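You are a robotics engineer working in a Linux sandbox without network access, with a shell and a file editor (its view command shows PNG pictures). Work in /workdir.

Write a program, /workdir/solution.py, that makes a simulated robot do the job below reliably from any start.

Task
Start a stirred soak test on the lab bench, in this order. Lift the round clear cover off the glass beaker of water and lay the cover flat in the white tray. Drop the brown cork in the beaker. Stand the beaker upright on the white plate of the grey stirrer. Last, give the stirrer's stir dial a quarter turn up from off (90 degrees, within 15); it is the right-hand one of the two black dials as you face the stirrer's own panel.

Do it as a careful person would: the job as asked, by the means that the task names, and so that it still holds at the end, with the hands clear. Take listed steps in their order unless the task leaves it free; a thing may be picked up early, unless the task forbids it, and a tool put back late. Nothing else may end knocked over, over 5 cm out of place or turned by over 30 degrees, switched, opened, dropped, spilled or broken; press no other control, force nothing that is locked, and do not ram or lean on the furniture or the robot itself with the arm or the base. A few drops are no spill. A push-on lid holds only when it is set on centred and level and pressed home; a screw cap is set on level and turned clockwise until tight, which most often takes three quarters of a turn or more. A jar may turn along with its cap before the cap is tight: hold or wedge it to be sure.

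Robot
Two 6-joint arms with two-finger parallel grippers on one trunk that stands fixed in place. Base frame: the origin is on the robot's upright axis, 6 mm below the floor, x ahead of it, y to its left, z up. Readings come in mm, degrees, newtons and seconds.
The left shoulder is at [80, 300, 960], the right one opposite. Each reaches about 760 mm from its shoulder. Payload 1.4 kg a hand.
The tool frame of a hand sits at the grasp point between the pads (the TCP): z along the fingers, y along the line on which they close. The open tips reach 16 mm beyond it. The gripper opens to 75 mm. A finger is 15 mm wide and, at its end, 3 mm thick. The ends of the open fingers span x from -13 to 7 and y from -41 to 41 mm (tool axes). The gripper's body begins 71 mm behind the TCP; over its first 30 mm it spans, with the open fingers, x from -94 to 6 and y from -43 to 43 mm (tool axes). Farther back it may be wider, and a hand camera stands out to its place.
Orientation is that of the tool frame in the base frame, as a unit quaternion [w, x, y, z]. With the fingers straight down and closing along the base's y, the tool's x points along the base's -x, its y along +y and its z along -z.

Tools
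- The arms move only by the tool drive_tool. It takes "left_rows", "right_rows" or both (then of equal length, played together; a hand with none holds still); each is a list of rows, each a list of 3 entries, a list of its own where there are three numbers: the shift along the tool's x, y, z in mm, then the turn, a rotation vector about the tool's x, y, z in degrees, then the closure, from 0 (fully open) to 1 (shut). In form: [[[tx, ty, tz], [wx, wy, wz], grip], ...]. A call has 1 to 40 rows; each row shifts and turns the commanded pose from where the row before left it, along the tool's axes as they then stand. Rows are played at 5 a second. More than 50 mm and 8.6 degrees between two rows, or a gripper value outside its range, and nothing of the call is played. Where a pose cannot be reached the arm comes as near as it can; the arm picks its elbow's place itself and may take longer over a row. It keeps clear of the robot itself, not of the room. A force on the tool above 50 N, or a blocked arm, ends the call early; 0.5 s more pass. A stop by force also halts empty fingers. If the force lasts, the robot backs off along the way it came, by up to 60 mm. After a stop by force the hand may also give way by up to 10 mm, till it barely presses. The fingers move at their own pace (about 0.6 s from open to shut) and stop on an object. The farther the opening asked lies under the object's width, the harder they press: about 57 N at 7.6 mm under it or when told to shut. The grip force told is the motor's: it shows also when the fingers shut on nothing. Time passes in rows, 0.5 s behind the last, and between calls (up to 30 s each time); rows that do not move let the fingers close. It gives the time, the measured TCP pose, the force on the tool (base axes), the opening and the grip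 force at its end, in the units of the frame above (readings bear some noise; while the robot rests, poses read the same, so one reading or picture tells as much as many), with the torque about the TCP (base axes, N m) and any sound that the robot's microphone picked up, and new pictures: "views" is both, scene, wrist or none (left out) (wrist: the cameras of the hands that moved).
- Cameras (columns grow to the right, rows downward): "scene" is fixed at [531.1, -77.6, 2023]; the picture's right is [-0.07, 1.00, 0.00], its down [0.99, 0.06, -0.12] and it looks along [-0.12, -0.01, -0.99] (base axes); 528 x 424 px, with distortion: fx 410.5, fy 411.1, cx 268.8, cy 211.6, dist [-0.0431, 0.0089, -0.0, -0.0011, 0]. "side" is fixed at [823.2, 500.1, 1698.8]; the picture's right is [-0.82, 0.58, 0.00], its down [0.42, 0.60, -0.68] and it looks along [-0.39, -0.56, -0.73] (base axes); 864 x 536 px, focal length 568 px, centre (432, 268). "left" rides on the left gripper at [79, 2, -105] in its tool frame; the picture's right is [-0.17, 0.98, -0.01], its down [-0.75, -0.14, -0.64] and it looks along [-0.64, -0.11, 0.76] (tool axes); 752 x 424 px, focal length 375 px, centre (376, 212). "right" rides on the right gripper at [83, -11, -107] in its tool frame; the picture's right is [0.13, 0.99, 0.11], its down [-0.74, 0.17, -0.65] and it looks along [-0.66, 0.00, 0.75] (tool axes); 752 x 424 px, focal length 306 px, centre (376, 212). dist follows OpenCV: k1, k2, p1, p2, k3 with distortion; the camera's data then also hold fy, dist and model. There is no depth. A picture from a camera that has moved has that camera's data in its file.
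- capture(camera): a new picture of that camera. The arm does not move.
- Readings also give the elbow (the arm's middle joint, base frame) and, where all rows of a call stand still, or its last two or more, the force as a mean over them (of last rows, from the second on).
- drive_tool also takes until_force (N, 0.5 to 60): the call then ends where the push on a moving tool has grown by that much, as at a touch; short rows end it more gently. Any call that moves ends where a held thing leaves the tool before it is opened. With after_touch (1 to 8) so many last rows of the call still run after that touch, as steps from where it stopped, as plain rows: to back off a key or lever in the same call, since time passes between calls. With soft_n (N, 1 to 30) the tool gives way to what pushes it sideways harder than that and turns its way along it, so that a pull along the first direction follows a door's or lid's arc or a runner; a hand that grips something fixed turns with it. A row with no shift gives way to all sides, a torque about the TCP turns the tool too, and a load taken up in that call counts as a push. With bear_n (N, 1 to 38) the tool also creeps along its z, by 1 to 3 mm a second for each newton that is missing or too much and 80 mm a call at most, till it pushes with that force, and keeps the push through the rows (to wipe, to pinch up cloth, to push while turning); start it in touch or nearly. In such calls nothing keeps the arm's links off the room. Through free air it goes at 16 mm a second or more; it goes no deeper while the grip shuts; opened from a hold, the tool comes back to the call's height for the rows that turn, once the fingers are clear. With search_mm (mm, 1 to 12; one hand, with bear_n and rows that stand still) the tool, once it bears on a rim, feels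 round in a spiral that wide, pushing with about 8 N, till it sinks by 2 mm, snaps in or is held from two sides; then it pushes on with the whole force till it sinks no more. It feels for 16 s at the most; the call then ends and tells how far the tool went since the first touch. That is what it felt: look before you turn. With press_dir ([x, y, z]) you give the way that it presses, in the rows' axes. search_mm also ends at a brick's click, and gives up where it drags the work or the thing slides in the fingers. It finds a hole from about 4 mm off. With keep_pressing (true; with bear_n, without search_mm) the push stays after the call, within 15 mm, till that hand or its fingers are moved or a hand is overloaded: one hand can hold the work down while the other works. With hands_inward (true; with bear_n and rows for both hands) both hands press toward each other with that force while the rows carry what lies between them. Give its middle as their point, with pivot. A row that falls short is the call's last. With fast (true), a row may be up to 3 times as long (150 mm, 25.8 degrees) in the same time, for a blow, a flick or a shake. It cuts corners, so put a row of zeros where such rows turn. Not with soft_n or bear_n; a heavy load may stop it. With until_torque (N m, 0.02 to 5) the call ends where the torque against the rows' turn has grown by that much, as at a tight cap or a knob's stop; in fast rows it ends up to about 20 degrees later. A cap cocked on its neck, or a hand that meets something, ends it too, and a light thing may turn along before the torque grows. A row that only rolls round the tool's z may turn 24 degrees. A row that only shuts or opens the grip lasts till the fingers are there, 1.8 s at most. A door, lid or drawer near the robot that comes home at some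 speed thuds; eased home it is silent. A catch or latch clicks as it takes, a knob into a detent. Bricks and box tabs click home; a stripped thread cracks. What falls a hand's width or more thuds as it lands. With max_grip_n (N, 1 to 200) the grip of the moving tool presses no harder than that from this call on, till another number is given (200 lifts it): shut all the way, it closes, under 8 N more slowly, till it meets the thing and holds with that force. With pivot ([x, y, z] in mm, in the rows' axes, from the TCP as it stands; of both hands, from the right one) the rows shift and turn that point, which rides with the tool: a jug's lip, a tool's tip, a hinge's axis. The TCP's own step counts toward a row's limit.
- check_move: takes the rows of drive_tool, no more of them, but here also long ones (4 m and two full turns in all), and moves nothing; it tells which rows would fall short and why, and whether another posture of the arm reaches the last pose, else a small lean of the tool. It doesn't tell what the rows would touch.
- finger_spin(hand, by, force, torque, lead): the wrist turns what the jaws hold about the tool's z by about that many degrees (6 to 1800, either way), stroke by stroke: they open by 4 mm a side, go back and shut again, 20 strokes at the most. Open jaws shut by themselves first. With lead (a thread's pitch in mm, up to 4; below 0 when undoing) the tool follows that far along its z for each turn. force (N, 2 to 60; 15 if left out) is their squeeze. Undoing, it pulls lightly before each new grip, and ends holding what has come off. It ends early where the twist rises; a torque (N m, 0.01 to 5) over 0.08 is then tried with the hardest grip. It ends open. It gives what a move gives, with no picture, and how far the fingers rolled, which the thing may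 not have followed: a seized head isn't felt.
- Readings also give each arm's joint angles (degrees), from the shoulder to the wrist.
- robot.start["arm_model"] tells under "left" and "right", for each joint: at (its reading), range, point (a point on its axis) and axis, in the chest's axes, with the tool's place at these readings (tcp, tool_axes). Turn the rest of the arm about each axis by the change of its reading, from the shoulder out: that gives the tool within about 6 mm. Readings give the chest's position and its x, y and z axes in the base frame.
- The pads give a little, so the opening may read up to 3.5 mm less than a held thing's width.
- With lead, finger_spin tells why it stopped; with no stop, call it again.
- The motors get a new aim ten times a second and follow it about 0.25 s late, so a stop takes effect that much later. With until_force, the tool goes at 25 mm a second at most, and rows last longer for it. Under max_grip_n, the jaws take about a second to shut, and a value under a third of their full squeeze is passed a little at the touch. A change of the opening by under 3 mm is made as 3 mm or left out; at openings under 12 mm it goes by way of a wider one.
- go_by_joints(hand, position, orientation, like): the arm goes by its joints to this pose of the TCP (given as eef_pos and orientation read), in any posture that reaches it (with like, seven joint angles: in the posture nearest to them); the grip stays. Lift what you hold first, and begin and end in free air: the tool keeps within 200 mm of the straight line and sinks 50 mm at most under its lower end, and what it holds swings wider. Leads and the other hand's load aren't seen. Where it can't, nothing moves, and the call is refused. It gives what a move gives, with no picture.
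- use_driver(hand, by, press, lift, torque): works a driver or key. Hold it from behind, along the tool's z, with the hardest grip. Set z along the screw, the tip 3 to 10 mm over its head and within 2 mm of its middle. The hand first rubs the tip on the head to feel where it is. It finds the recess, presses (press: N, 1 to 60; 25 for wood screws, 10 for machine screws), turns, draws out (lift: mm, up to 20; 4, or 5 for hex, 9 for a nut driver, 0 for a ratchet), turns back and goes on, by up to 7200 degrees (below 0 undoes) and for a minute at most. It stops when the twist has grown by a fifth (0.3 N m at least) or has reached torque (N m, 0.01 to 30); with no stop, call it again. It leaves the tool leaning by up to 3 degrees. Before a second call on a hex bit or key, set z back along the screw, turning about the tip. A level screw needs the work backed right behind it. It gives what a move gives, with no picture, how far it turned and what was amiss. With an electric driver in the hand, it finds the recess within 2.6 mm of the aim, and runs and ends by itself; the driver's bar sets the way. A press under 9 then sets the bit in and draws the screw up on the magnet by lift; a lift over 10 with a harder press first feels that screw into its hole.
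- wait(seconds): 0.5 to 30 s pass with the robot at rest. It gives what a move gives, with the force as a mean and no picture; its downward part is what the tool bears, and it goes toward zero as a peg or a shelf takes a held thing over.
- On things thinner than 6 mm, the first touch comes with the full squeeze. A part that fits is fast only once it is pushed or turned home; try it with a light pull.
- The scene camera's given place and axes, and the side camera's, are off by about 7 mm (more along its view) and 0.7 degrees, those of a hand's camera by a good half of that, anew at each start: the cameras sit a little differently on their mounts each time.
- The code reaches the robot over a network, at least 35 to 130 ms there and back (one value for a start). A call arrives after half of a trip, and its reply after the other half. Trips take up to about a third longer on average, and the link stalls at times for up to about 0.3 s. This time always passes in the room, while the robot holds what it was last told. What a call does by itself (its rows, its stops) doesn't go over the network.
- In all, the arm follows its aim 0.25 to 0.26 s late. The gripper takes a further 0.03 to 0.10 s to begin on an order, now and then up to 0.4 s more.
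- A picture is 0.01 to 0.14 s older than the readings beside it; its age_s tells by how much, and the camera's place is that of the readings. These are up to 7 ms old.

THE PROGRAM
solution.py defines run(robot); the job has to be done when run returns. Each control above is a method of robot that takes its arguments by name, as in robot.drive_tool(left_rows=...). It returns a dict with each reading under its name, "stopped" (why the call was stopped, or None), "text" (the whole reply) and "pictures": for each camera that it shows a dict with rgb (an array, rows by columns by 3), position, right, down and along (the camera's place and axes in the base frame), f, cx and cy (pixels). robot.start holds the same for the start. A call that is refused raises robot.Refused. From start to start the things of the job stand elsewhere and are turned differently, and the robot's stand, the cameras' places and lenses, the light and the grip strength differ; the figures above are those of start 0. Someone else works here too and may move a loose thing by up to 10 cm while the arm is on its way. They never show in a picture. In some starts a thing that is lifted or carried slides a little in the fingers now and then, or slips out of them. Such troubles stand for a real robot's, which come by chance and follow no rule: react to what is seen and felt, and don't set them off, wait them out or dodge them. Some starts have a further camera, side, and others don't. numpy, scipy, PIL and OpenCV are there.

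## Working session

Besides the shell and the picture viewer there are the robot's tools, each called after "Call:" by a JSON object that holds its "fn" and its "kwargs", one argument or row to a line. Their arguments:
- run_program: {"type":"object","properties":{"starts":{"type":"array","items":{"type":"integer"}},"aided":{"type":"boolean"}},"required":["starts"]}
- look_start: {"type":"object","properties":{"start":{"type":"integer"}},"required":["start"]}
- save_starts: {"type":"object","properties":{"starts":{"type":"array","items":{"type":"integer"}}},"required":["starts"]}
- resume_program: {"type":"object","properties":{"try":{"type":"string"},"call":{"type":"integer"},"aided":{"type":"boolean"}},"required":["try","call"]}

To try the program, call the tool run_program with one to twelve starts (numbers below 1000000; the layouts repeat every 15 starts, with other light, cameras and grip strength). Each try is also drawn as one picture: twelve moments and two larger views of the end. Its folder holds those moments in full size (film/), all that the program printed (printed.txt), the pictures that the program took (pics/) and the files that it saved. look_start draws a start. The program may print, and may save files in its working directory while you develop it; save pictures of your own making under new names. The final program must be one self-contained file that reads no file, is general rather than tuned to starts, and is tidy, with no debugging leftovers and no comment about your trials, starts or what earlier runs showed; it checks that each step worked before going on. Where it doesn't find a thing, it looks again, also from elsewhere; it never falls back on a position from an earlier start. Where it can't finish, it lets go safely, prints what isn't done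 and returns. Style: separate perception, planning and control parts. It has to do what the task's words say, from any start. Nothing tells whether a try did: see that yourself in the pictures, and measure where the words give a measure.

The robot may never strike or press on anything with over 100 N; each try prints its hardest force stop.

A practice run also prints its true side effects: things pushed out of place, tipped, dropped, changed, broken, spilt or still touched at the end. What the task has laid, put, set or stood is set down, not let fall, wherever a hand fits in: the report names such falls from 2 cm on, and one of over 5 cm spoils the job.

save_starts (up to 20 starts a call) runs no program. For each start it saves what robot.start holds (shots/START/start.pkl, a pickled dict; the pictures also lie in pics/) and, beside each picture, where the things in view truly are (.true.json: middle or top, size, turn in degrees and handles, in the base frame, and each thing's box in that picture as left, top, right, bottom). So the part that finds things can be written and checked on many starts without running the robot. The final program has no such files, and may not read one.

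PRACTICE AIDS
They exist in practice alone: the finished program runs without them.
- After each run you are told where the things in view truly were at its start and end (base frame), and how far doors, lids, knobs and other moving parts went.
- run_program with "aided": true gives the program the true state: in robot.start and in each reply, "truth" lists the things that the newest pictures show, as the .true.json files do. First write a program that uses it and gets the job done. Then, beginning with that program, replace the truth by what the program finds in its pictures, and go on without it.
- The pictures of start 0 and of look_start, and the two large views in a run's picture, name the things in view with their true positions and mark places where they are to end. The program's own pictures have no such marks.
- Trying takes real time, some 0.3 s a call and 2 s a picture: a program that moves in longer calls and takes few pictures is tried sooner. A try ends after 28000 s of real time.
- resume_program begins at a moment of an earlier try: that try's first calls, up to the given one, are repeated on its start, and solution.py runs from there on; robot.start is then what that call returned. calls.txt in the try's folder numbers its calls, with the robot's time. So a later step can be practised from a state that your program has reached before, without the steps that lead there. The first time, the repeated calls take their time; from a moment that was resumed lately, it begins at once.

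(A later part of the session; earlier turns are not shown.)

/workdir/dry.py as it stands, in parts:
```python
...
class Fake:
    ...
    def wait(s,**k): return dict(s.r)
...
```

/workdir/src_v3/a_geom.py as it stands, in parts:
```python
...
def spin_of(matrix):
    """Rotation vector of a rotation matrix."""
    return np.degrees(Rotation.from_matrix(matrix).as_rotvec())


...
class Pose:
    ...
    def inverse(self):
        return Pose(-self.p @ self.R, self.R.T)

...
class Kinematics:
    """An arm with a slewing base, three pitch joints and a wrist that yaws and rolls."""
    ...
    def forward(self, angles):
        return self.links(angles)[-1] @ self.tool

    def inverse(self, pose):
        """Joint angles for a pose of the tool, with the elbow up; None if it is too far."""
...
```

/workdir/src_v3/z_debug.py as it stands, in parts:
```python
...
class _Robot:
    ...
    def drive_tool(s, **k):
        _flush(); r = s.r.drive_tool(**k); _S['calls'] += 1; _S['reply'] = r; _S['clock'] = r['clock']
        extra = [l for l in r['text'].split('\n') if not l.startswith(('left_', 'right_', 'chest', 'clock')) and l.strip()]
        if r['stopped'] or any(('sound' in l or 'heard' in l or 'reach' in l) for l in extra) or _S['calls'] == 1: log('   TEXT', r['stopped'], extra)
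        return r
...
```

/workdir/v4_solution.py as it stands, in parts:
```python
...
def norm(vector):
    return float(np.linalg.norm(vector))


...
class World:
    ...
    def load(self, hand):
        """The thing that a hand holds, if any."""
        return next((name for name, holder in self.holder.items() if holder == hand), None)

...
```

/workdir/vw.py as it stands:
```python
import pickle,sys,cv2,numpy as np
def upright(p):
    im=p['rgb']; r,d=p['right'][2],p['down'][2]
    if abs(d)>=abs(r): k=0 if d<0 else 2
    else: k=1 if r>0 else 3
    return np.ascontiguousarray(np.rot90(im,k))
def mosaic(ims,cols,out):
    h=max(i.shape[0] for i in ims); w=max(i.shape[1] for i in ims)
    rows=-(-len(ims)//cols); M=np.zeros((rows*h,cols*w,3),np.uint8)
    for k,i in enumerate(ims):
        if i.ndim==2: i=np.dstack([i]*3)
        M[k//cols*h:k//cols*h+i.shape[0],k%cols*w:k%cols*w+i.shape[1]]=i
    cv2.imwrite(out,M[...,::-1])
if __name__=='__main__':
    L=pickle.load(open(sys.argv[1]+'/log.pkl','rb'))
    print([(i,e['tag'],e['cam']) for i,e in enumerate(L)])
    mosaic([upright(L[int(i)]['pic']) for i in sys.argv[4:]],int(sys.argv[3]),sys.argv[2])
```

```bash
cd /workdir && ls runs/041_start174/pics | grep png | sed -n 20,60p | tr '\n' ' '; cat pm.py; ls runs/042_start174* ; ls runs/042_start174/pics; cat src/d_find.py
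```

```text
051_left.png 054_left.png 061_left.png 064_left.png 076_scene.png 077_side.png 078_right.png 079_scene.png 080_side.png 087_left.png 089_left.png 098_left.png 099_scene.png 100_side.png 106_left.png 108_left.png 111_left.png 118_left.png 119_scene.png 120_side.png 127_scene.png 128_side.png 129_left.png 130_right.png 134_scene.png 135_side.png 136_left.png 142_scene.png 143_side.png 144_right.png 150_scene.png 151_side.png 152_left.png 155_scene.png 156_side.png 157_left.png 163_scene.png 164_side.png 165_right.png 172_scene.png 173_side.png import sys,cv2,glob
from vw import mosaic
k=float(sys.argv[1]); ims=[]
for a in sys.argv[2:]:
    if not a.isdigit(): d=glob.glob(f'runs/{a}')[0]; continue
    f=glob.glob(f'{d}/pics/{int(a):03d}_*.png')[0]; im=cv2.imread(f)
    if 'left' in f or 'right' in f: im=im[::-1,::-1]
    im=cv2.resize(im[...,::-1].copy(),None,fx=k,fy=k,interpolation=cv2.INTER_AREA if k<1 else cv2.INTER_CUBIC); cv2.putText(im,d.split('start')[-1]+':'+a,(4,16),0,.5,(255,255,0),2); ims.append(im)
mosaic(ims,max(1,min(len(ims),int(1600//max(i.shape[1] for i in ims)))),'v/a.png')
calls.txt
film
film.png
pics
printed.txt
solution.py
119_left.json
119_left.png
120_scene.json
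120_scene.png
121_side.json
121_side.png
# ======================================================================================================
# Perception: finding things anew, and keeping track of them
# ======================================================================================================

class TopView(Edges):
    """A view redrawn from straight above, true to scale at one height. region tells which places are of interest."""

    CORNER, EXTENT, CELL = np.array([-100.0, -1000.0]), (460, 800), 2.5

    def __init__(self, view, height, region=lambda places: True):
        rows, columns = np.indices(self.EXTENT[::-1])
        self.places = np.dstack([self.place(np.dstack([columns, rows])), np.full(rows.shape, height)])
        camera = view.camera(view.world.belief)
        self.pixels = view.picture.project(camera, self.places)
        super().__init__(sample(view.picture.rgb, self.pixels))
        self.free = sample(view.free, self.pixels, cv2.BORDER_CONSTANT) * (camera.local(self.places)[..., 2] > 50)
        self.free *= region(self.places)
        if "edge" in view.world.belief:
            self.free *= view.world.pose("edge").local(self.places)[..., 0] > 0

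    @classmethod
    def place(cls, cells):
        return cls.CORNER + cls.CELL * np.asarray(cells)

    @classmethod
    def cells(cls, places):
        return (places[..., :2] - cls.CORNER) / cls.CELL

    def ring_scores(self, ring, tone):
        """How well a convex ring fits round each place of the half-size view, for each quarter of the ring."""
        layers = self.edge_map(tone[0], tone[1] != 0, 3)
        corners = np.vstack([ring, ring[:1]])[:, :2] / (2 * self.CELL)
        lengths = np.r_[0, np.cumsum(np.linalg.norm(np.diff(corners, axis=0), axis=1))]
        marks = (np.arange(32) + 0.5) * lengths[-1] / 32
        spots = np.column_stack([np.interp(marks, lengths, column) for column in corners.T])
        normals = np.diff(corners, axis=0)[np.searchsorted(lengths, marks) - 1] @ [[0, 1], [-1, 0]] * (tone[1] or 1)
        scores = np.zeros((4, *layers.shape[1:]), np.uint16)
        for index, (spot, normal) in enumerate(zip(np.rint(spots).astype(int), normals)):
            layer = layers[round(bearing(normal) * len(layers) / 360) % len(layers)]
            scores[index // 8] += np.roll(layer, -spot[::-1], (0, 1))
        return scores.astype(np.float32)

    def sweep(self, patterns, count):
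        """The best places for patterns, each a label and some (ring, tone) pairs, as (place, label)."""
        best = np.zeros((self.EXTENT[1] // 2, self.EXTENT[0] // 2), np.float32)
        choice = np.zeros(best.shape, int)
        for index, (_, rings) in enumerate(patterns):
            quarters = sum(self.ring_scores(ring, tone) for ring, tone in rings) / len(rings)
            score = (quarters.mean(0) + 0.5 * quarters.min(0)) * self.free[::2, ::2]
            choice[score > best] = index
            best = np.maximum(best, score)
        found = []
        while len(found) < count and best.max() > 0:
            column, row = cv2.minMaxLoc(best)[3]
            found.append((self.place([2 * column + 0.5, 2 * row + 0.5]), patterns[choice[row, column]][0]))
            cv2.circle(best, (column, row), 4, 0, -1)
        return found


def turned(ring, yaw):
    return ring @ spin(UP * yaw).T


def guess_stirrer(world, view, region):
    """The stirrer may be under each pale square, facing either way."""
    height, eye = BENCH_HEIGHT + PLATE_HEIGHT, view.camera(world.belief).p
    patterns = [((yaw, seeming), [(turned(oblong(PLATE_WIDTH, PLATE_WIDTH), yaw) * seeming, PALE)])
                for yaw in range(-90, 0, 5) for seeming in np.geomspace(0.78, 1.3, 11)]
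    for place, (yaw, seeming) in TopView(view, height, region).sweep(patterns, 3):
        nearer = eye[2] / (eye[2] + (seeming - 1) * height)  # a larger stirrer stands on a higher bench
        for quarter in (0, 90):
            yield {"room": [0.0, seeming * nearer], "stirrer": [*(eye[:2] + nearer * (place - eye[:2])), yaw + quarter]}


def guess_edge(world, view, region):
    """The bench's front edge is the first long straight line before the stirrer."""
    top, stirrer = TopView(view, world.level(), region), world.pose("stirrer")
    layers = top.edge_map("light", False, 2)
    gaps, spans = np.arange(160.0, 450.0, 2.5), np.arange(-450.0, 450.0, 10.0)
    yaws = bearing(stirrer.R[:, 0]) + np.arange(-35, 35, 0.5)
    scores = np.zeros((len(yaws), len(gaps)))
    for row, yaw in enumerate(yaws):
        cells = top.cells(stirrer.p - gaps[:, None, None] * heading(yaw) + spans[:, None] * heading(yaw + 90))
        seen = sample(top.free, cells, cv2.BORDER_CONSTANT)
        layer = layers[round(yaw * len(layers) / 360) % len(layers)]
        scores[row] = np.sum(sample(layer, cells / 2 - 0.25) * seen, 1) / (seen.sum(1) + 15)
    row = np.argmax(scores.max(1))
    gap = gaps[np.argmax(scores[row] > 0.65 * scores.max())] + 2
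    yield {"edge": [*(stirrer.p - gap * heading(yaws[row]))[:2], yaws[row]]}


def guess_tray(world, view, region):
    """The tray may be where an oblong rim has a shaded wall inside it, and a floor nearly as white as the plate."""
    height = TRAY_HEIGHT * world.scale()
    sizes = [world.belief["tray"][3:5]] if "tray" in world.belief else [
        (length, width) for length in range(140, 205, 10) for width in range(110, min(length, 160), 10)]
    patterns = [((yaw, length, width), [(turned(ring, yaw), tone) for ring, tone in tray_rim(length, width)[:2]])
                for yaw in range(0, 180, 6) for length, width in sizes]
    top = TopView(view, world.level() + height, region)
    plate = view.picture.project(view.camera(world.belief), world.pose("stirrer")(circle(50, PLATE_HEIGHT)))
    if view.source not in HANDS and view.frames(plate).all():
        light = view.picture.channels["light"]
        top.free *= cv2.blur(sample(light, top.pixels), (25, 25)) > 0.82 * np.median(sample(light, plate[None]))
    for place, shape in top.sweep(patterns, 4):
        yield {"tray": [*place, *shape, height]}


def guess_round(world, view, region, name, height, radius, tones):
    """A round thing may be where a level circle shows at this height over its holder."""
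    scale = world.scale(name)
    top = TopView(view, world.level(world.holder[name]) + height * scale, region)
    for tone in tones:
        for place, _ in top.sweep([(None, [(circle(radius * scale * share), tone)]) for share in (0.96, 1.0, 1.04)], 3):
            yield {name: [*place, 0, 0, 0, 0]}


def guess_beaker(world, view, region):
    if "cover" in world.stack("beaker"):
        yield from guess_round(world, view, region, "beaker", BEAKER_HEIGHT, COVER_RADIUS, (YELLOW, PLAIN))
    else:
        yield from guess_round(world, view, region, "beaker", BEAKER_HEIGHT, BEAKER_RADIUS, (PLAIN,))
    yield from guess_round(world, view, region, "beaker", WATER_LEVEL, WATER_RADIUS, (BLUE, PLAIN))


def guess_cover(world, view, region):
    return guess_round(world, view, region, "cover", COVER_THICKNESS, COVER_RADIUS, (YELLOW, PLAIN))


def guess_cork(world, view, region):
    """The cork may lie where a brown oblong shows, or stand on its end under a brown circle."""
    radius, length = CORK_RADIUS * world.scale("cork"), CORK_LENGTH * world.scale("cork")
    lying = [(yaw, [(turned(oblong(length + 2, 2 * radius + 2), yaw), BROWN)]) for yaw in range(0, 180, 15)]
    standing = [(0, [(circle(radius + 1), BROWN)])]
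    for patterns, height, middle, tilt in ((lying, radius, radius, 90), (standing, length, length / 2, 0)):
        top = TopView(view, world.level(world.holder["cork"]) + height, region)
        top.free *= top.brown
        for place, yaw in top.sweep(patterns, 3):
            yield {"cork": [*place, middle, 0, 0, yaw], "cork tilt": [tilt]}


GUESSES = {"stirrer": guess_stirrer, "edge": guess_edge, "tray": guess_tray,
           "beaker": guess_beaker, "cover": guess_cover, "cork": guess_cork}


def clutter_map(world, view):
    """For each cell of a top view: how far off the nearest unknown thing on the bench is."""
    top = TopView(view, world.level())
    known = np.any([view.silhouette(world.solids(name), 7) for name in world.things() if name != "edge"], 0)
    open_bench = (top.free > sample(known.astype(np.uint8), top.pixels)) & (world.pose("edge").local(top.places)[..., 0] > 12)
    light, yellow = (np.linalg.norm(top.slopes[channel], axis=2) for channel in ("light", "yellow"))
    marked = cv2.blur((((light > 3) | (yellow > 2.5)) & open_bench).astype(np.float32), (7, 7)) > 0.25
    marked &= cv2.blur(marked.astype(np.float32), (25, 25)) > 0.2
    return cv2.distanceTransform((~marked).astype(np.uint8), cv2.DIST_L2, 3) * top.CELL


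# A sighting's rating is the share of the thing's outline that lies on edges.
Sighting = namedtuple("Sighting", "rating belief")
PLAIN_SIGHT, CLEAR, SURE, LIKELY, FAINT = 0.7, 0.55, 0.45, 0.35, 0.25
STRAY = 160.0  # how far from its last place a thing is first looked for


def sighting(view, name, belief, guess):
    belief, outline = fit(view, view.world.stack(name), belief, guess)
    return Sighting(outline.support() * view.world.possible(name, belief), belief)


def best(sightings):
    return max(sightings, key=lambda seen: seen.rating, default=Sighting(0.0, None))


def slid(world, name, distance, swing):
    """The belief, had a held thing slid down between the pads and then swung about them."""
    turn, down = LEFT * swing, -world.seat(world.holder[name]).R[2]
    guess = world.belief.shifted(world.belief.slots[name], [*spin(turn) @ down * distance, *turn])
    return guess.loosen(name, world.freedom(name, 5))


def nearby(view, name):
    """A thing fitted where it is believed to be, unless it shows better close by: the farther off, the more so."""
    world, belief, held = view.world, view.world.belief, view.world.holder[name] in HANDS
    stayed = sighting(view, name, belief, belief)
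    if stayed.rating > PLAIN_SIGHT or not (held or view.sees(belief, name, 0.3)):
        return stayed
    anywhere, *guesses = (belief.shifted().loosen(name, world.freedom(name, distance)) for distance in (60, 6, 20))
    moved = best(sighting(view, name, anywhere, guess) for guess in guesses)
    for swing in (0, -15, 15, -30, 30, -45, 45) * held:
        moved = best([moved] + [sighting(view, name, anywhere, slid(world, name, distance, swing)) for distance in range(8, 49, 8)])
        if moved.rating > CLEAR or name != "beaker":
            break
    margin = np.interp(norm(world.pose(name, moved.belief).p - world.pose(name).p), [4, 8], [0.1, 0.17])
    return moved if moved.rating > max(stayed.rating + margin, LIKELY) else stayed


def scan(view, name, near):
    """Sightings of a thing on its holder, near a place or, if there is none, all over a view."""
    world = view.world

    def region(places):
        close = near is None or np.linalg.norm((places - near)[..., :2], axis=-1) < STRAY
        return close & (name not in World.LOOSE or world.bears(world.holder[name], places))

    for values in GUESSES[name](world, view, region):
        guess, belief = world.belief.shifted(), world.belief.shifted()
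        for group, numbers in values.items():
            guess.set(group, numbers, SPREADS[group][0])
            belief.set(group, numbers, SPREADS[group][1])
        yield sighting(view, name, belief, guess)


def borne_out(views, name, origin, seen):
    """A sighting from one view, fitted to and rated by all other views that should show it."""
    belief, ratings = seen.belief, [seen.rating]
    for view in views:
        if view is not origin and view.sees(belief, name):
            again = sighting(view, name, belief, belief)
            ratings.append(again.rating)
            if again.rating > FAINT:
                belief = again.belief
    return Sighting(sum(ratings) / (len(ratings) + 0.25), belief)


def hunt(views, name, near):
    """Of a thing's sightings in any of the views, the one that they bear out best together."""
    leads = {}
    for view, seen in sorted(((view, seen) for view in views for seen in scan(view, name, near)), key=lambda lead: -lead[1].rating):
        if seen.rating > FAINT and (name == "edge" or view.sees(seen.belief, name)):
            leads.setdefault((view, *np.rint(view.world.pose(name, seen.belief).p[:2] / 15)), (view, seen))
    return best(borne_out(views, name, *lead) for lead in list(leads.values())[:8])


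def brown_in_beaker(view):
    """How much brown shows in the beaker's lower half, as a share of the cork's side view."""
    world, camera = view.world, view.camera(view.world.belief)
    beaker, scale = world.pose("beaker"), world.scale("beaker")
    lower_half = Solid(circle(WATER_RADIUS), circle(WATER_RADIUS, BEAKER_HEIGHT / 2)).placed(beaker, scale)
    area = np.sum(view.picture.brown[view.silhouette([lower_half])]) * (camera.local(beaker.p)[2] / view.picture.focal[0]) ** 2
    return area / (2 * CORK_RADIUS * CORK_LENGTH * scale ** 2)


def cork_is_afloat(views):
    """Whether the cork shows in the beaker from two sides, if it is seen from as many: from one, it might lie behind."""
    shown = [brown_in_beaker(view) > 0.2 for view in views if view.sees(view.world.belief, "beaker")]
    return any(shown) and sum(shown) >= min(len(shown), 2)


class Eyes:
    """Takes pictures and keeps the world's belief in step with them."""

    def __init__(self, robot, world):
        self.robot, self.world = robot, world
        self.fixed = [camera for camera in ("scene", "side") if camera in robot.start["pictures"]]

    def accept(self, seen, least):
        if seen.rating >= least:
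            self.world.belief = seen.belief
        return seen.rating >= least

    def view(self, source):
        """A new picture, lined up by the hand's own fingers and by the stirrer."""
        world = self.world
        view = View(world, source, self.robot.capture(camera=source)["pictures"][source])
        for name in [source] * (source in HANDS and not world.load(source)) + ["stirrer"] * ("stirrer" in world.holder):
            self.accept(sighting(view, name, world.belief, world.belief), SURE)
        return view

    def follow(self, view, name):
        """Keep track of a thing in a view; the fixed cameras help if it is faint or has moved. Tells whether it was seen."""
        world, place, seen = self.world, self.world.pose(name).p, nearby(view, name)
        if world.holder[name] in HANDS or (seen.rating > CLEAR and norm(world.pose(name, seen.belief).p - place) < 8):
            return self.accept(seen, FAINT)
        views = [view] + [self.view(camera) for camera in self.fixed if camera != view.source]
        stayed = borne_out(views, name, view, sighting(view, name, world.belief, world.belief))
        moved = best([borne_out(views, name, view, nearby(view, name)), hunt(views, name, place)])
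        return self.accept(moved, max(stayed.rating + 0.1, LIKELY)) or self.accept(stayed, FAINT)

    def find(self, views, name, holders=("bench",), near=None, least=SURE):
        """Look in some views for a thing on any of these holders. Tells whether it was found."""
        world, before, found = self.world, dict(self.world.holder), {}
        for holder in holders:
            world.holder[name] = holder
            found[holder] = hunt(views, name, near)
        world.holder[name] = max(found, key=lambda holder: found[holder].rating)
        if self.accept(found[world.holder[name]], least):
            return True
        world.holder = before
        return False

    def read_dial(self, view):
        """Fit the stir dial's bar and pointer at any angle. Tells whether they were seen."""
        guesses = [self.world.belief.shifted().set("dial", [angle], 10.0) for angle in range(0, 181, 20)]
        return self.accept(best(sighting(view, "dial", guess, guess) for guess in guesses), FAINT)
```

```bash
cd /workdir && python3 pm.py 1 041_start174 98 111 118 042_start174 119; cat runs/042_start174/printed.txt | cut -c1-800
```

```text
left [('eef_pos', [683.4, 169.5, 1123.4]), ('force', [0.1, 0.3, 0.2]), ('torque', [-0.02, -0.08, 0.0]), ('opening', 75.0), ('gripper_force', 0.1)] None []
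[{'name': 'lab beaker', 'centre': [696.0, 166.0, 1092.0], 'size': [79.0, 75.0, 101.0], 'yaw': -164.0, 'tilt': 0, 'foot_top_z': [1041.0, 1143.0]}]
```

View /workdir/v/a.png

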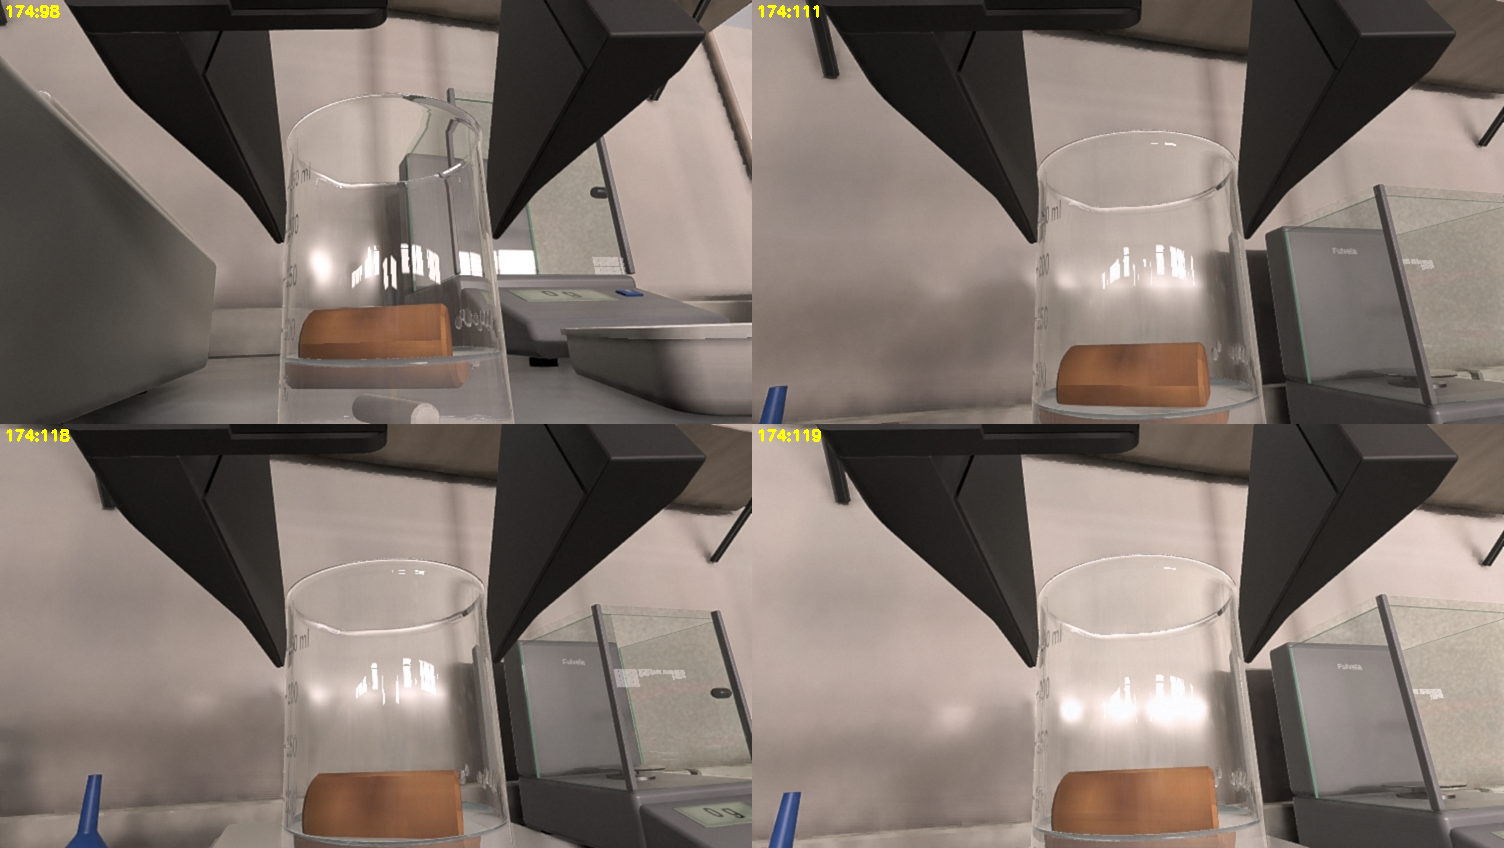

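```bash
cd /workdir && cat > probe3.sh <<'E'
#!/bin/bash
# throw-away solution.py: moves (back, down, steps) in base axes, printing the true beaker pose
cat > /workdir/solution.py <<P
import numpy as np
from scipy.spatial.transform import Rotation
def run(robot):
    h='$1'; r=robot.start
    if 'left_opening' not in r: r=robot.wait(seconds=0.5)
    R=Rotation.from_quat(np.roll(r[h+'_orientation'],-1)).as_matrix(); f=R[:,2]*[1,1,0]; f/=np.linalg.norm(f)
    print('pitch',-np.degrees(np.arcsin(R[2,2])),r[h+'_joint angles'],r[h+'_eef_pos'])
    for back,down,n in $2:
        v=R.T@(-back*f-[0,0,down])/n
        r=robot.drive_tool(**{h+'_rows':[[v.tolist(),[0,0,0],0]]*n},views='wrist')
        print(r[h+'_eef_pos'],r[h+'_force'],r['stopped'],[(t['centre'],t['tilt']) for t in r.get('truth',[]) if 'beaker' in t['name']])
P
E
chmod +x probe3.sh; ./probe3.sh left "[(3,8,4),(3,8,4),(3,8,4),(4,6,4),(8,0,4),(10,0,4),(30,-10,6)]"
```

```text
(no output)
```

Call:
{"fn": "resume_program", "kwargs": {
  "try": "041_start174",
  "call": 95,
  "aided": true
}}

```text
start 174: the program ran to its end; ended at 199 s after 7 calls; force stops 0; side effects: beaker is still touched; picture: runs/043_start174/film.png
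truly, at the start (base frame, mm): sample pot lid middle [644.0, -41.0, 1039.0], turned -163.0 degrees; white weighing tray top [666.0, -257.0, 939.0], turned 67.0 degrees; agglomerate cork middle [576.0, 361.0, 948.0], turned -179.0 degrees; lab beaker middle [646.0, -40.0, 986.0], turned -163.0 degrees; plate top [722.0, 162.0, 1041.0], turned -89.0 degrees; stirrer plate stir dial middle [556.0, 112.0, 988.0], turned to 0.0 degrees (shut 0.0, open 180.0); stirrer plate heat dial middle [555.0, 207.0, 988.0], turned to 270.0 degrees (shut 270.0, open 0.0); lab bottle middle [559.0, 525.0, 1002.0], turned -102.0 degrees; weighing tray middle [666.0, -257.0, 951.0], turned 67.0 degrees; wet bench right drawer middle [664.0, -205.0, 815.0], slid to -0.0 (shut 0.0, open 352.0); cap middle [559.0, 525.0, 1062.0], turned -102.0 degrees; wet bench left drawer middle [650.0, 464.0, 815.0], slid to 0.0 (shut 0.0, open 352.0); water jug middle [659.0, -518.0, 1017.0], turned -46.0 degrees; stirrer plate middle [705.0, 162.0, 988.0], turned -89.0 degrees
truly, at the end (base frame, mm): sample pot lid middle [669.0, -255.0, 942.0], turned 176.0 degrees; white weighing tray top [666.0, -257.0, 939.0], turned 67.0 degrees; agglomerate cork middle [636.0, 181.0, 1069.0], turned -24.0 degrees; lab beaker middle [643.0, 178.0, 1092.0], turned -164.0 degrees; plate top [722.0, 162.0, 1041.0], turned -89.0 degrees; stirrer plate stir dial middle [556.0, 112.0, 988.0], turned to 0.0 degrees (shut 0.0, open 180.0); stirrer plate heat dial middle [555.0, 207.0, 988.0], turned to 270.0 degrees (shut 270.0, open 0.0); stirrer plate middle [705.0, 162.0, 988.0], turned -89.0 degrees; cap middle [559.0, 525.0, 1062.0], turned -102.0 degrees; lab bottle middle [559.0, 525.0, 1002.0], turned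 -102.0 degrees; wet bench left drawer middle [650.0, 464.0, 815.0], slid to 0.0 (shut 0.0, open 352.0)
truly, parts that move: stirrer plate stir dial turns from 0 (shut) to 180 (open) degrees: 0 at the start, 0 to 0 on the way, 0 at the end; stirrer plate heat dial turns from 270 (shut) to 0 (open) degrees: 270 at the start, 270 to 270 on the way, 270 at the end; wet bench right drawer slides from 0 (shut) to 352 (open) mm: -0 at the start, -0 to -0 on the way, -0 at the end; wet bench left drawer slides from 0 (shut) to 352 (open) mm: 0 at the start, 0 to 0 on the way, 0 at the end
pitch 19.00746750674592 [12.1, 38.2, 0.0, 48.0, 22.7, 91.1, 0.8] [683.4, 169.5, 1123.4]
[684.4, 167.8, 1122.9] [8.8, -0.7, 4.2] None [([697.0, 166.0, 1092.0], 0)]
[682.8, 168.0, 1122.0] [6.5, -0.6, 3.6] None [([695.0, 166.0, 1092.0], 0)]
[680.1, 168.6, 1121.3] [6.2, -1.7, 3.8] None [([693.0, 167.0, 1092.0], 0)]
[677.2, 169.3, 1120.6] [6.3, -0.6, 4.3] None [([689.0, 168.0, 1092.0], 0)]
[669.1, 170.9, 1120.5] [7.4, -1.8, 5.3] None [([682.0, 169.0, 1092.0], 0)]
[660.6, 172.8, 1120.2] [6.8, -1.1, 4.6] None [([673.0, 171.0, 1092.0], 0)]
[630.3, 179.3, 1120.8] [7.2, -1.9, 2.6] None [([643.0, 178.0, 1092.0], 0)]
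```

```bash
cd /workdir && ./probe3.sh left "[(0,15,4),(0,15,4),(0,15,4),(0,15,4),(0,15,4),(0,15,4)]"
```

```text
(no output)
```

Call:
{"fn": "resume_program", "kwargs": {
  "try": "041_start174",
  "call": 95,
  "aided": true
}}

```text
start 174: the program ran to its end; ended at 198 s after 6 calls; force stops 0; side effects: stirrer dial1 is still touched; picture: runs/044_start174/film.png
truly, at the start (base frame, mm): sample pot lid middle [644.0, -41.0, 1039.0], turned -163.0 degrees; white weighing tray top [666.0, -257.0, 939.0], turned 67.0 degrees; agglomerate cork middle [576.0, 361.0, 948.0], turned -179.0 degrees; lab beaker middle [646.0, -40.0, 986.0], turned -163.0 degrees; plate top [722.0, 162.0, 1041.0], turned -89.0 degrees; stirrer plate stir dial middle [556.0, 112.0, 988.0], turned to 0.0 degrees (shut 0.0, open 180.0); stirrer plate heat dial middle [555.0, 207.0, 988.0], turned to 270.0 degrees (shut 270.0, open 0.0); lab bottle middle [559.0, 525.0, 1002.0], turned -102.0 degrees; weighing tray middle [666.0, -257.0, 951.0], turned 67.0 degrees; wet bench right drawer middle [664.0, -205.0, 815.0], slid to -0.0 (shut 0.0, open 352.0); cap middle [559.0, 525.0, 1062.0], turned -102.0 degrees; wet bench left drawer middle [650.0, 464.0, 815.0], slid to 0.0 (shut 0.0, open 352.0); water jug middle [659.0, -518.0, 1017.0], turned -46.0 degrees; stirrer plate middle [705.0, 162.0, 988.0], turned -89.0 degrees
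truly, at the end (base frame, mm): sample pot lid middle [669.0, -255.0, 942.0], turned 176.0 degrees; white weighing tray top [666.0, -257.0, 939.0], turned 67.0 degrees; agglomerate cork middle [693.0, 168.0, 1070.0], turned -26.0 degrees; lab beaker middle [705.0, 164.0, 1092.0], turned -164.0 degrees; plate top [722.0, 162.0, 1041.0], turned -89.0 degrees; stirrer plate stir dial middle [556.0, 112.0, 988.0], turned to 0.0 degrees (shut 0.0, open 180.0); stirrer plate middle [705.0, 162.0, 988.0], turned -89.0 degrees; stirrer plate heat dial middle [555.0, 207.0, 988.0], turned to 269.5 degrees (shut 270.0, open 0.0); cap middle [559.0, 525.0, 1062.0], turned -102.0 degrees; lab bottle middle [559.0, 525.0, 1002.0], turned -102.0 degrees; wet bench left drawer middle [650.0, 464.0, 815.0], slid to 0.0 (shut 0.0, open 352.0); funnel middle [988.0, 409.0, 1003.0], turned -91.0 degrees; weighing tray middle [666.0, -257.0, 951.0], turned 67.0 degrees
truly, parts that move: stirrer plate stir dial turns from 0 (shut) to 180 (open) degrees: 0 at the start, 0 to 0 on the way, 0 at the end; stirrer plate heat dial turns from 270 (shut) to 0 (open) degrees: 270 at the start, 269.5 to 270 on the way, 269.5 at the end; wet bench right drawer slides from 0 (shut) to 352 (open) mm: -0 at the start, -0 to -0 on the way, -0 at the end; wet bench left drawer slides from 0 (shut) to 352 (open) mm: 0 at the start, 0 to 0 on the way, 0 at the end
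pitch 19.00746750674592 [12.1, 38.2, 0.0, 48.0, 22.7, 91.1, 0.8] [683.4, 169.5, 1123.4]
[687.9, 167.1, 1122.0] [6.2, -0.4, 4.0] None [([701.0, 165.0, 1092.0], 0)]
[689.9, 166.2, 1120.9] [5.8, -0.5, 4.5] None [([702.0, 165.0, 1092.0], 0)]
[691.1, 166.3, 1119.6] [6.2, -1.9, 4.7] None [([703.0, 165.0, 1092.0], 0)]
[693.4, 165.5, 1118.0] [6.2, -0.7, 5.5] None [([705.0, 164.0, 1092.0], 0)]
[682.7, 167.7, 1061.7] [1.3, -0.7, 3.0] None [([705.0, 164.0, 1092.0], 0)]
[682.6, 168.1, 1062.7] [2.2, -0.1, 8.3] None [([705.0, 164.0, 1092.0], 0)]
```

```bash
cd /workdir && python3 - <<'P'
import pickle,numpy as np,glob
np.set_printoptions(precision=1,suppress=True,linewidth=200)
for f in ['runs/034_start162/looks.pkl']+sorted(glob.glob('runs/03[0-3]_start15*/looks.pkl'))[:2]:
    D=pickle.load(open(f,'rb')); M=D['moves']; k=next(i for i,m in enumerate(M) if m['load']); print(f)
    for m in M[k-3:k+8]: print(m['hand'],m['load'],m['q'],m['aim']-m['q'],m['sense'],m['F'],m['T'])
print(D['start']['arm_model']['left'])
P
sed -n 95,150p src/a_geom.py; python3 pm.py 0.7 044_start174 $(ls runs/044_start174/pics | grep png | cut -c1-3 | tail -6)
```

```text
runs/034_start162/looks.pkl
left False [ 26.6  53.8  62.8  12.5 119.8  21.3] [-0.2  0.6  0.1 -0.4 -0.1 -0.3] [-1.  1. -1. -1. -1. -1.] [-0.5, 1.0, 0.3] [-0.04, 0.03, -0.03]
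left False [ 26.1  55.1  62.1  12.1 119.5  20.9] [-0.2  0.9 -0.8 -0.3 -0.2 -0.3] [-1.  1. -1. -1. -1. -1.] [-6.2, 2.5, 0.5] [0.0, 0.01, 0.03]
left False [ 26.1  56.4  59.7  12.5 119.7  20.9] [-0.3  0.8 -0.4  0.4 -0.5 -0.4] [-1.  1. -1.  1. -1. -1.] [-7.7, 3.0, -0.7] [-0.02, -0.03, 0.07]
left True [ 25.9  56.3  57.6  17.1 119.2  20.6] [-0.1 -1.4 -0.7 -0.8 -0.  -0.1] [-1. -1. -1.  1. -1. -1.] [-4.5, 1.2, -3.0] [-0.01, -0.09, 0.0]
left True [ 26.2  55.9  57.3  16.2 119.2  21.3] [ 0.2 -1.8 -0.7 -1.7  0.5 -0. ] [ 1. -1. -1. -1.  1.  1.] [-0.4, 0.0, -3.6] [-0.06, -0.02, 0.04]
left True [ 25.9  55.3  57.9  15.7 119.3  20.3] [-0.3 -1.7 -0.2 -1.5  0.7  0. ] [-1. -1.  1. -1.  1. -1.] [7.4, -3.5, -2.1] [-0.05, 0.01, 0.0]
left True [ 2.4 37.5 67.3 18.  89.8 -1.2] [-0.1 -1.6 -0.5 -1.9 -0.3 -0.4] [-1. -1.  1. -1. -1. -1.] [7.7, -0.2, -0.3] [0.0, 0.09, 0.02]
left True [ 2.8 38.2 69.4 14.4 90.3 -2.2] [ 0.2  0.4 -0.8 -1.8  0.4 -0.1] [ 1.  1.  1. -1.  1. -1.] [0.2, -0.7, 0.1] [-0.03, 0.08, 0.01]
left False [ 2.8 24.3 86.2 12.  90.2 -2.2] [ 0.2 -1.   0.6  0.4  0.4  0.2] [ 1. -1.  1.  1.  1. -1.] [6.5, -0.2, 1.1] [-0.02, -0.07, -0.02]
left False [ 35.3  19.6 143.5 -60.7 141.    9.7] [ 0.2  0.4 -0.2  0.3  0.4  0.1] [ 1.  1.  1. -1.  1.  1.] [0.6, -0.6, 1.7] [0.1, 0.07, 0.02]
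left False [ 30.1  29.8 137.1 -65.5 135.8   7.2] [-0.1  0.6 -0.6 -0.2  0.  -0.1] [-1.  1. -1. -1. -1. -1.] [-3.7, 1.4, 2.8] [-0.02, 0.04, 0.0]
{'at': [0.16, 26.73, 0.0, 93.21, 59.91, 90.41, -0.29], 'range': [[-148.0, 173.0], [-88.0, 118.0], [0.0, 0.0], [2.0, 175.0], [-88.0, 88.0], [2.0, 178.0], [-118.0, 118.0]], 'point': [[60.0, 300.0, -40.9], [80.0, 299.9, 0.0], [80.0, 299.9, 0.0], [198.8, 299.6, 235.8], [441.0, 298.9, 165.5], [480.7, 298.8, 91.6], [441.3, 299.2, 56.2]], 'axis': [[0.0, 0.0, -1.0], [0.0028, 1.0, 0.0], [0.0, 0.0, 0.0], [0.0028, 1.0, 0.0], [0.0028, 1.0, 0.0], [1.0, -0.0028, 0.0024], [-0.0024, -0.0071, 1.0]], 'slides': [False, False, False, False, False, False, False], 'tcp': [397.6, 300.5, -74.9], 'tool_axes': [[-1.0, 0.0078, -0.0024], [0.0078, 0.9999, 0.0072], [0.0024, 0.0071, -1.0]]}

    def __init__(self, model, chest):
        self.used = np.flatnonzero(np.any(model["axis"], axis=1))
        self.rest = np.array(model["at"])[self.used]
        self.limits = np.array(model["range"])[self.used]
        self.points = np.array(model["point"])[self.used] + chest
        self.axes = np.array([unit(model["axis"][joint]) for joint in self.used])
        axes = Rotation.from_matrix(np.transpose(model["tool_axes"])).as_matrix()
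        self.tool = Pose(np.add(model["tcp"], chest), axes)
        links = self.links([0, 0, 90, 0, 90, 0])
        points = [link(point) for link, point in zip(links, self.points)]
        axes = [link.R @ axis for link, axis in zip(links, self.axes)]
        wrist = points[5] + axes[5] * ((points[4] - points[5]) @ axes[5])
        self.base = points[0]
        self.shoulder = complex(points[1][0] - points[0][0], points[1][2])
        self.upper, self.fore, self.palm = (complex(*(b - a)[::2]) for a, b in zip(points[1:4], points[2:4] + [wrist]))
        self.wrist = (links[-1] @ self.tool).local(wrist)
        self.senses = np.sign([axes[0][2], axes[4][2], axes[5][0]])

    def links(self, angles):
        """How each link has moved from where the model has it."""
        links = [Pose()]
        for point, axis, change in zip(self.points, self.axes, angles - self.rest):
            turn = spin(axis * change)
            links.append(links[-1] @ Pose(point - turn @ point, turn))
        return links[1:]

    def forward(self, angles):
        return self.links(angles)[-1] @ self.tool

    def inverse(self, pose):
        """Joint angles for a pose of the tool, with the elbow up; None if it is too far."""
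        wrist = pose(self.wrist)
        slew = bearing(wrist - self.base)
        across, _, along = pose.R.T @ spin(UP * slew)
        pitch = np.arctan2(-along[2], along[0])
        beneath = np.array([-np.sin(pitch), 0.0, -np.cos(pitch)])
        yaw = np.degrees(np.arcsin(np.clip(along[1], -1, 1)))
        roll = np.degrees(np.arctan2(np.linalg.det([beneath, across, along]), beneath @ across))
        span = complex(norm((wrist - self.base)[:2]), wrist[2]) - self.shoulder - self.palm * np.exp(-1j * pitch)
        upper, fore = abs(self.upper), abs(self.fore)
        cosine = (abs(span) ** 2 - upper ** 2 - fore ** 2) / (2 * upper * fore)
        if abs(cosine) > 1:
            return None
        bend = np.arccos(cosine)
        shoulder = np.angle(self.upper / span * (upper + fore * np.exp(-1j * bend)))
        elbow = bend - np.angle(self.upper / self.fore)
        pitches = np.degrees([shoulder, elbow + np.pi / 2, pitch - shoulder - elbow])
        return np.array([slew * self.senses[0], *pitches, 90 + yaw * self.senses[1], roll * self.senses[2]])


def oblong(length, width, z=0.0, corner=0.0):
    """A level ring of points round a rectangle, counterclockwise, with rounded corners if asked."""
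    signs = np.array([[1, 1], [-1, 1], [-1, -1], [1, -1]])
    steps = np.array([0, 30, 60, 90] if corner else [0])
    angles = np.radians(90 * np.arange(4)[:, None] + steps).ravel()
```

View /workdir/v/a.png

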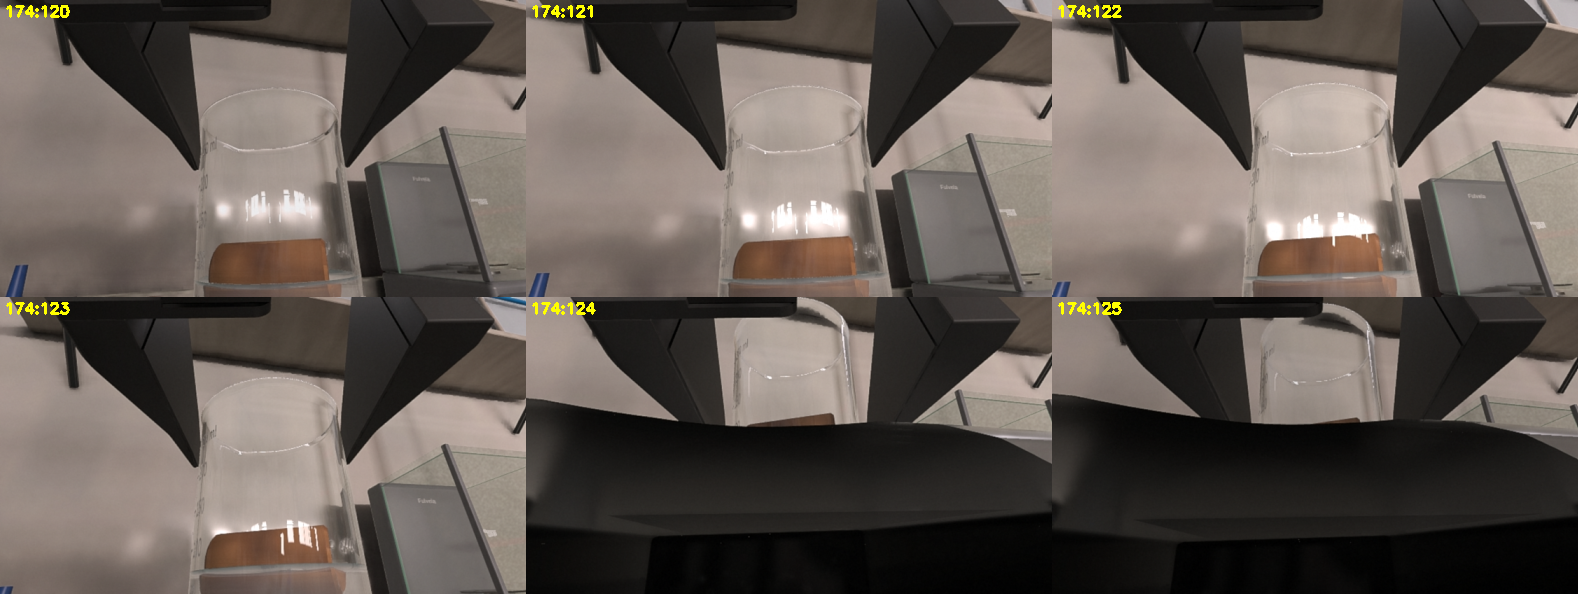

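Call:
{"fn": "save_starts", "kwargs": {
  "starts": [174]
}}

```text
shots/174: start.pkl, pics/000_scene.true.json, pics/000_right.true.json, pics/000_left.true.json, pics/000_side.true.json
```

```bash
cd /workdir && cat > probe4.sh <<'E'
#!/bin/bash
# throw-away solution.py: steps in joint space, printing the true beaker pose
cat /workdir/src/a_geom.py > /workdir/solution.py
cat >> /workdir/solution.py <<P


def run(robot):
    import pickle; np.set_printoptions(precision=1,suppress=True)
    h='$1'; r=robot.start; S=pickle.load(open('/workdir/shots/174/start.pkl','rb'))
    K=Kinematics(S['arm_model'][h],np.array(S['chest position']))
    if 'left_opening' not in r: r=robot.wait(seconds=0.5)
    q0=aim=np.array(r[h+'_joint angles'])[K.used]
    for step,n in $2:
        P=[K.forward(a) for a in np.linspace(aim,aim+step,n+1)]; aim=aim+step
        rows=[[d.p.tolist(),spin_of(d.R).tolist(),0] for d in (a.inverse()@b for a,b in zip(P,P[1:]))]
        r=robot.drive_tool(**{h+'_rows':rows},views='wrist')
        print(aim-q0,np.array(r[h+'_joint angles'])[K.used]-q0,r[h+'_eef_pos'],r[h+'_force'],r[h+'_torque'],r['stopped'],[(t['centre'],t['tilt']) for t in r.get('truth',[]) if 'beaker' in t['name']])
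P
E
chmod +x probe4.sh; ./probe4.sh left "[([0,0,0,2,0,0],4)]*6"
```

```text
(no output)
```

Call:
{"fn": "resume_program", "kwargs": {
  "try": "041_start174",
  "call": 95,
  "aided": true
}}

```text
start 174: the program ran to its end; ended at 198 s after 6 calls; force stops 0; side effects: the hand isn't clear of table agglo; picture: runs/046_start174/film.png
truly, at the start (base frame, mm): sample pot lid middle [644.0, -41.0, 1039.0], turned -163.0 degrees; white weighing tray top [666.0, -257.0, 939.0], turned 67.0 degrees; agglomerate cork middle [576.0, 361.0, 948.0], turned -179.0 degrees; lab beaker middle [646.0, -40.0, 986.0], turned -163.0 degrees; plate top [722.0, 162.0, 1041.0], turned -89.0 degrees; stirrer plate stir dial middle [556.0, 112.0, 988.0], turned to 0.0 degrees (shut 0.0, open 180.0); stirrer plate heat dial middle [555.0, 207.0, 988.0], turned to 270.0 degrees (shut 270.0, open 0.0); lab bottle middle [559.0, 525.0, 1002.0], turned -102.0 degrees; weighing tray middle [666.0, -257.0, 951.0], turned 67.0 degrees; wet bench right drawer middle [664.0, -205.0, 815.0], slid to -0.0 (shut 0.0, open 352.0); cap middle [559.0, 525.0, 1062.0], turned -102.0 degrees; wet bench left drawer middle [650.0, 464.0, 815.0], slid to 0.0 (shut 0.0, open 352.0); water jug middle [659.0, -518.0, 1017.0], turned -46.0 degrees; stirrer plate middle [705.0, 162.0, 988.0], turned -89.0 degrees
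truly, at the end (base frame, mm): sample pot lid middle [669.0, -255.0, 942.0], turned 176.0 degrees; white weighing tray top [666.0, -257.0, 939.0], turned 67.0 degrees; agglomerate cork middle [675.0, 172.0, 1070.0], turned -26.0 degrees; lab beaker middle [685.0, 168.0, 1092.0], turned -165.0 degrees; plate top [722.0, 162.0, 1041.0], turned -89.0 degrees; stirrer plate stir dial middle [556.0, 112.0, 988.0], turned to 0.0 degrees (shut 0.0, open 180.0); stirrer plate middle [705.0, 162.0, 988.0], turned -89.0 degrees; stirrer plate heat dial middle [555.0, 207.0, 988.0], turned to 270.0 degrees (shut 270.0, open 0.0); cap middle [559.0, 525.0, 1062.0], turned -102.0 degrees; lab bottle middle [559.0, 525.0, 1002.0], turned -102.0 degrees; wet bench left drawer middle [650.0, 464.0, 815.0], slid to 0.0 (shut 0.0, open 352.0); funnel middle [988.0, 409.0, 1003.0], turned -91.0 degrees
truly, parts that move: stirrer plate stir dial turns from 0 (shut) to 180 (open) degrees: 0 at the start, 0 to 0 on the way, 0 at the end; stirrer plate heat dial turns from 270 (shut) to 0 (open) degrees: 270 at the start, 270 to 270 on the way, 270 at the end; wet bench right drawer slides from 0 (shut) to 352 (open) mm: -0 at the start, -0 to -0 on the way, -0 at the end; wet bench left drawer slides from 0 (shut) to 352 (open) mm: 0 at the start, 0 to 0 on the way, 0 at the end
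[0. 0. 0. 2. 0. 0.] [0.1 0.  0.2 0.  0.  0.2] [682.7, 168.5, 1123.0] [0.8, 0.9, 0.3] [-0.01, -0.04, -0.02] None [([696.0, 166.0, 1092.0], 0)]
[0. 0. 0. 4. 0. 0.] [ 0.1  0.  -0.9  2.2  0.1  0.2] [679.3, 168.8, 1122.8] [-9.3, 2.6, -4.5] [-0.02, -0.15, 0.02] None [([692.0, 167.0, 1092.0], 0)]
[0. 0. 0. 6. 0. 0.] [ 0.1 -0.7  0.2  1.8  0.1  0.2] [677.2, 169.2, 1123.2] [11.0, -2.8, 6.7] [0.04, 0.06, -0.02] None [([691.0, 167.0, 1092.0], 0)]
[0. 0. 0. 8. 0. 0.] [ 0.1 -0.7 -0.7  4.   0.1  0.2] [673.0, 170.1, 1122.6] [-1.3, 1.0, 0.1] [0.01, -0.13, -0.03] None [([686.0, 168.0, 1092.0], 0)]
[ 0.  0.  0. 10.  0.  0.] [ 0.1 -0.9  0.4  8.1  0.1  0.2] [661.6, 172.7, 1101.9] [5.1, -1.7, 3.5] [-0.04, -0.1, 0.01] None [([685.0, 168.0, 1092.0], 0)]
[ 0.  0.  0. 12.  0.  0.] [ 0.1 -0.7  0.5 11.4  0.2  0.2] [653.7, 174.6, 1087.2] [-12.7, 3.5, -6.2] [0.05, -0.13, 0.01] None [([685.0, 168.0, 1092.0], 0)]
```

```bash
cd /workdir && cp -r src src_v4 && cat t20.py; cat ed.py; sed -n 1,92p src/a_geom.py
```

```text
from dev import *
def carry(w,place,tag):
    p=plan_beaker_grasp(w,place); h=p.hand; w.angles=dict(w.angles); w.opening=dict(w.opening)
    w.angles[h]=w.motor_angles(h,p.poses[0]); w.opening[h]=70*w.scale('beaker'); w.take('beaker',h)
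    w.angles[h]=w.motor_angles(h,p.poses[0]+18*UP)
    l=plan_lift(w,place); q=w.motor_angles(h,l.poses[0]); r1=route(w,h,q); w.angles[h]=q; out=f'{tag} {h[0]} lift c{l.cost:.0f} in{norm(FLAT*(l.poses[0].p-p.poses[0].p)):.0f} edge{w.pose("edge").local(w.pose("beaker").p)[0]:.0f} n{len(r1)}'
    b=w.belief
    for d in (0,48):
        w.belief=slid(w,'beaker',d,0)
        s=plan_set_down(w,place); r2=route(w,h,w.motor_angles(h,s.stops[0])); S=Surroundings(w,h)
        out+=f' | slid{d} c{s.cost:.0f} n{len(r2)} top{max((w.tool(h,a)@w.hold(h)).p[2] for a in r2)-place[2]:.0f} low{min((w.tool(h,a)@w.hold(h)).p[2] for a in r2)-place[2]:.0f} worst{max(S.cost(a,25.) for a in r2):.0f}'; w.belief=b
    w.put('beaker','bench',place,1); w.angles[h]=HOME; return out
for s in range(15):
    w=saved_world(s); w.put('cover','tray',w.middle('tray'),1); del w.holder['cork']
    try:
        if not can_carry(w,w.middle('plate')): print(s,carry(w,plan_relay(w),'relay'))
        print(s,carry(w,w.middle('plate'),''))
    except Setback as e: print(s,'FAIL',e)
def sub(f,a,b,n=1):
    import glob
    f=glob.glob(f'/workdir/src/{f}_*.py')[0]
    s=open(f).read(); assert s.count(a)>=1,(f,a); open(f,'w').write(s.replace(a,b) if n==0 else s.replace(a,b,n))
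def cut(f,a,b,new):
    """replace from a up to (not including) b; b None = to the end"""
    import glob
    f=glob.glob(f'/workdir/src/{f}_*.py')[0]
    s=open(f).read(); i=s.index(a); j=len(s) if b is None else s.index(b,i); open(f,'w').write(s[:i]+new+s[j:])
"""Start a stirred soak test: uncover the beaker, add the cork, stand the beaker on the stirrer, turn the stir dial.

Lengths are in mm and angles in degrees, in the robot's base frame unless another frame is named.
The parts, in order: geometry, perception, planning, control, and the job's steps.
"""
import copy
from collections import namedtuple
from contextlib import suppress
from functools import cached_property
from itertools import product, takewhile

import cv2
import numpy as np
from scipy.spatial.transform import Rotation

# ======================================================================================================
# Geometry
# ======================================================================================================

AHEAD, LEFT, UP = np.eye(3)
FLAT = np.array([1.0, 1.0, 0.0])
HANDS = ("left", "right")


def norm(vector):
    return float(np.linalg.norm(vector))


def unit(vector):
    return np.asarray(vector, float) / max(norm(vector), 1e-12)


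def spin(vector):
    """Rotation matrix of a rotation vector."""
    return cv2.Rodrigues(np.radians(np.asarray(vector, float)))[0]


def spin_of(matrix):
    """Rotation vector of a rotation matrix."""
    return np.degrees(Rotation.from_matrix(matrix).as_rotvec())


def bearing(vector):
    return float(np.degrees(np.arctan2(vector[1], vector[0])))


def heading(yaw):
    return spin(UP * yaw)[:, 0]


def tool_axes(yaw, pitch, roll=0.0):
    """Fingers pointing along yaw and dipping by pitch. With no roll they close level, the camera beneath them."""
    return spin(UP * yaw) @ spin(LEFT * (90 + pitch)) @ spin(UP * roll)


class Pose:
    """A frame: its origin p and its axes, the columns of R."""

    def __init__(self, p=(0, 0, 0), R=np.eye(3)):
        self.p, self.R = np.array(p, float), np.array(R, float)

    def __matmul__(self, other):
        return Pose(self.p + self.R @ other.p, self.R @ other.R)

    def __add__(self, shift):
        return Pose(self.p + shift, self.R)

    def __call__(self, points):
        return np.asarray(points, float) @ self.R.T + self.p

    def local(self, points):
        return (np.asarray(points, float) - self.p) @ self.R

    def inverse(self):
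        return Pose(-self.p @ self.R, self.R.T)

    def advanced(self, distance):
        return self + self.R[:, 2] * distance

    def nudged(self, twist):
        """Shifted by twist[:3] and turned by twist[3:], in its own axes."""
        return self @ Pose(twist[:3], spin(twist[3:]))

    def swung(self, vector, pivot):
        """Turned by a rotation vector about a point."""
        turn = spin(vector)
        return Pose(pivot + turn @ (self.p - pivot), turn @ self.R)

    def toward(self, other, share):
        return Pose(self.p + share * (other.p - self.p), self.R @ spin(share * spin_of(self.R.T @ other.R)))
```

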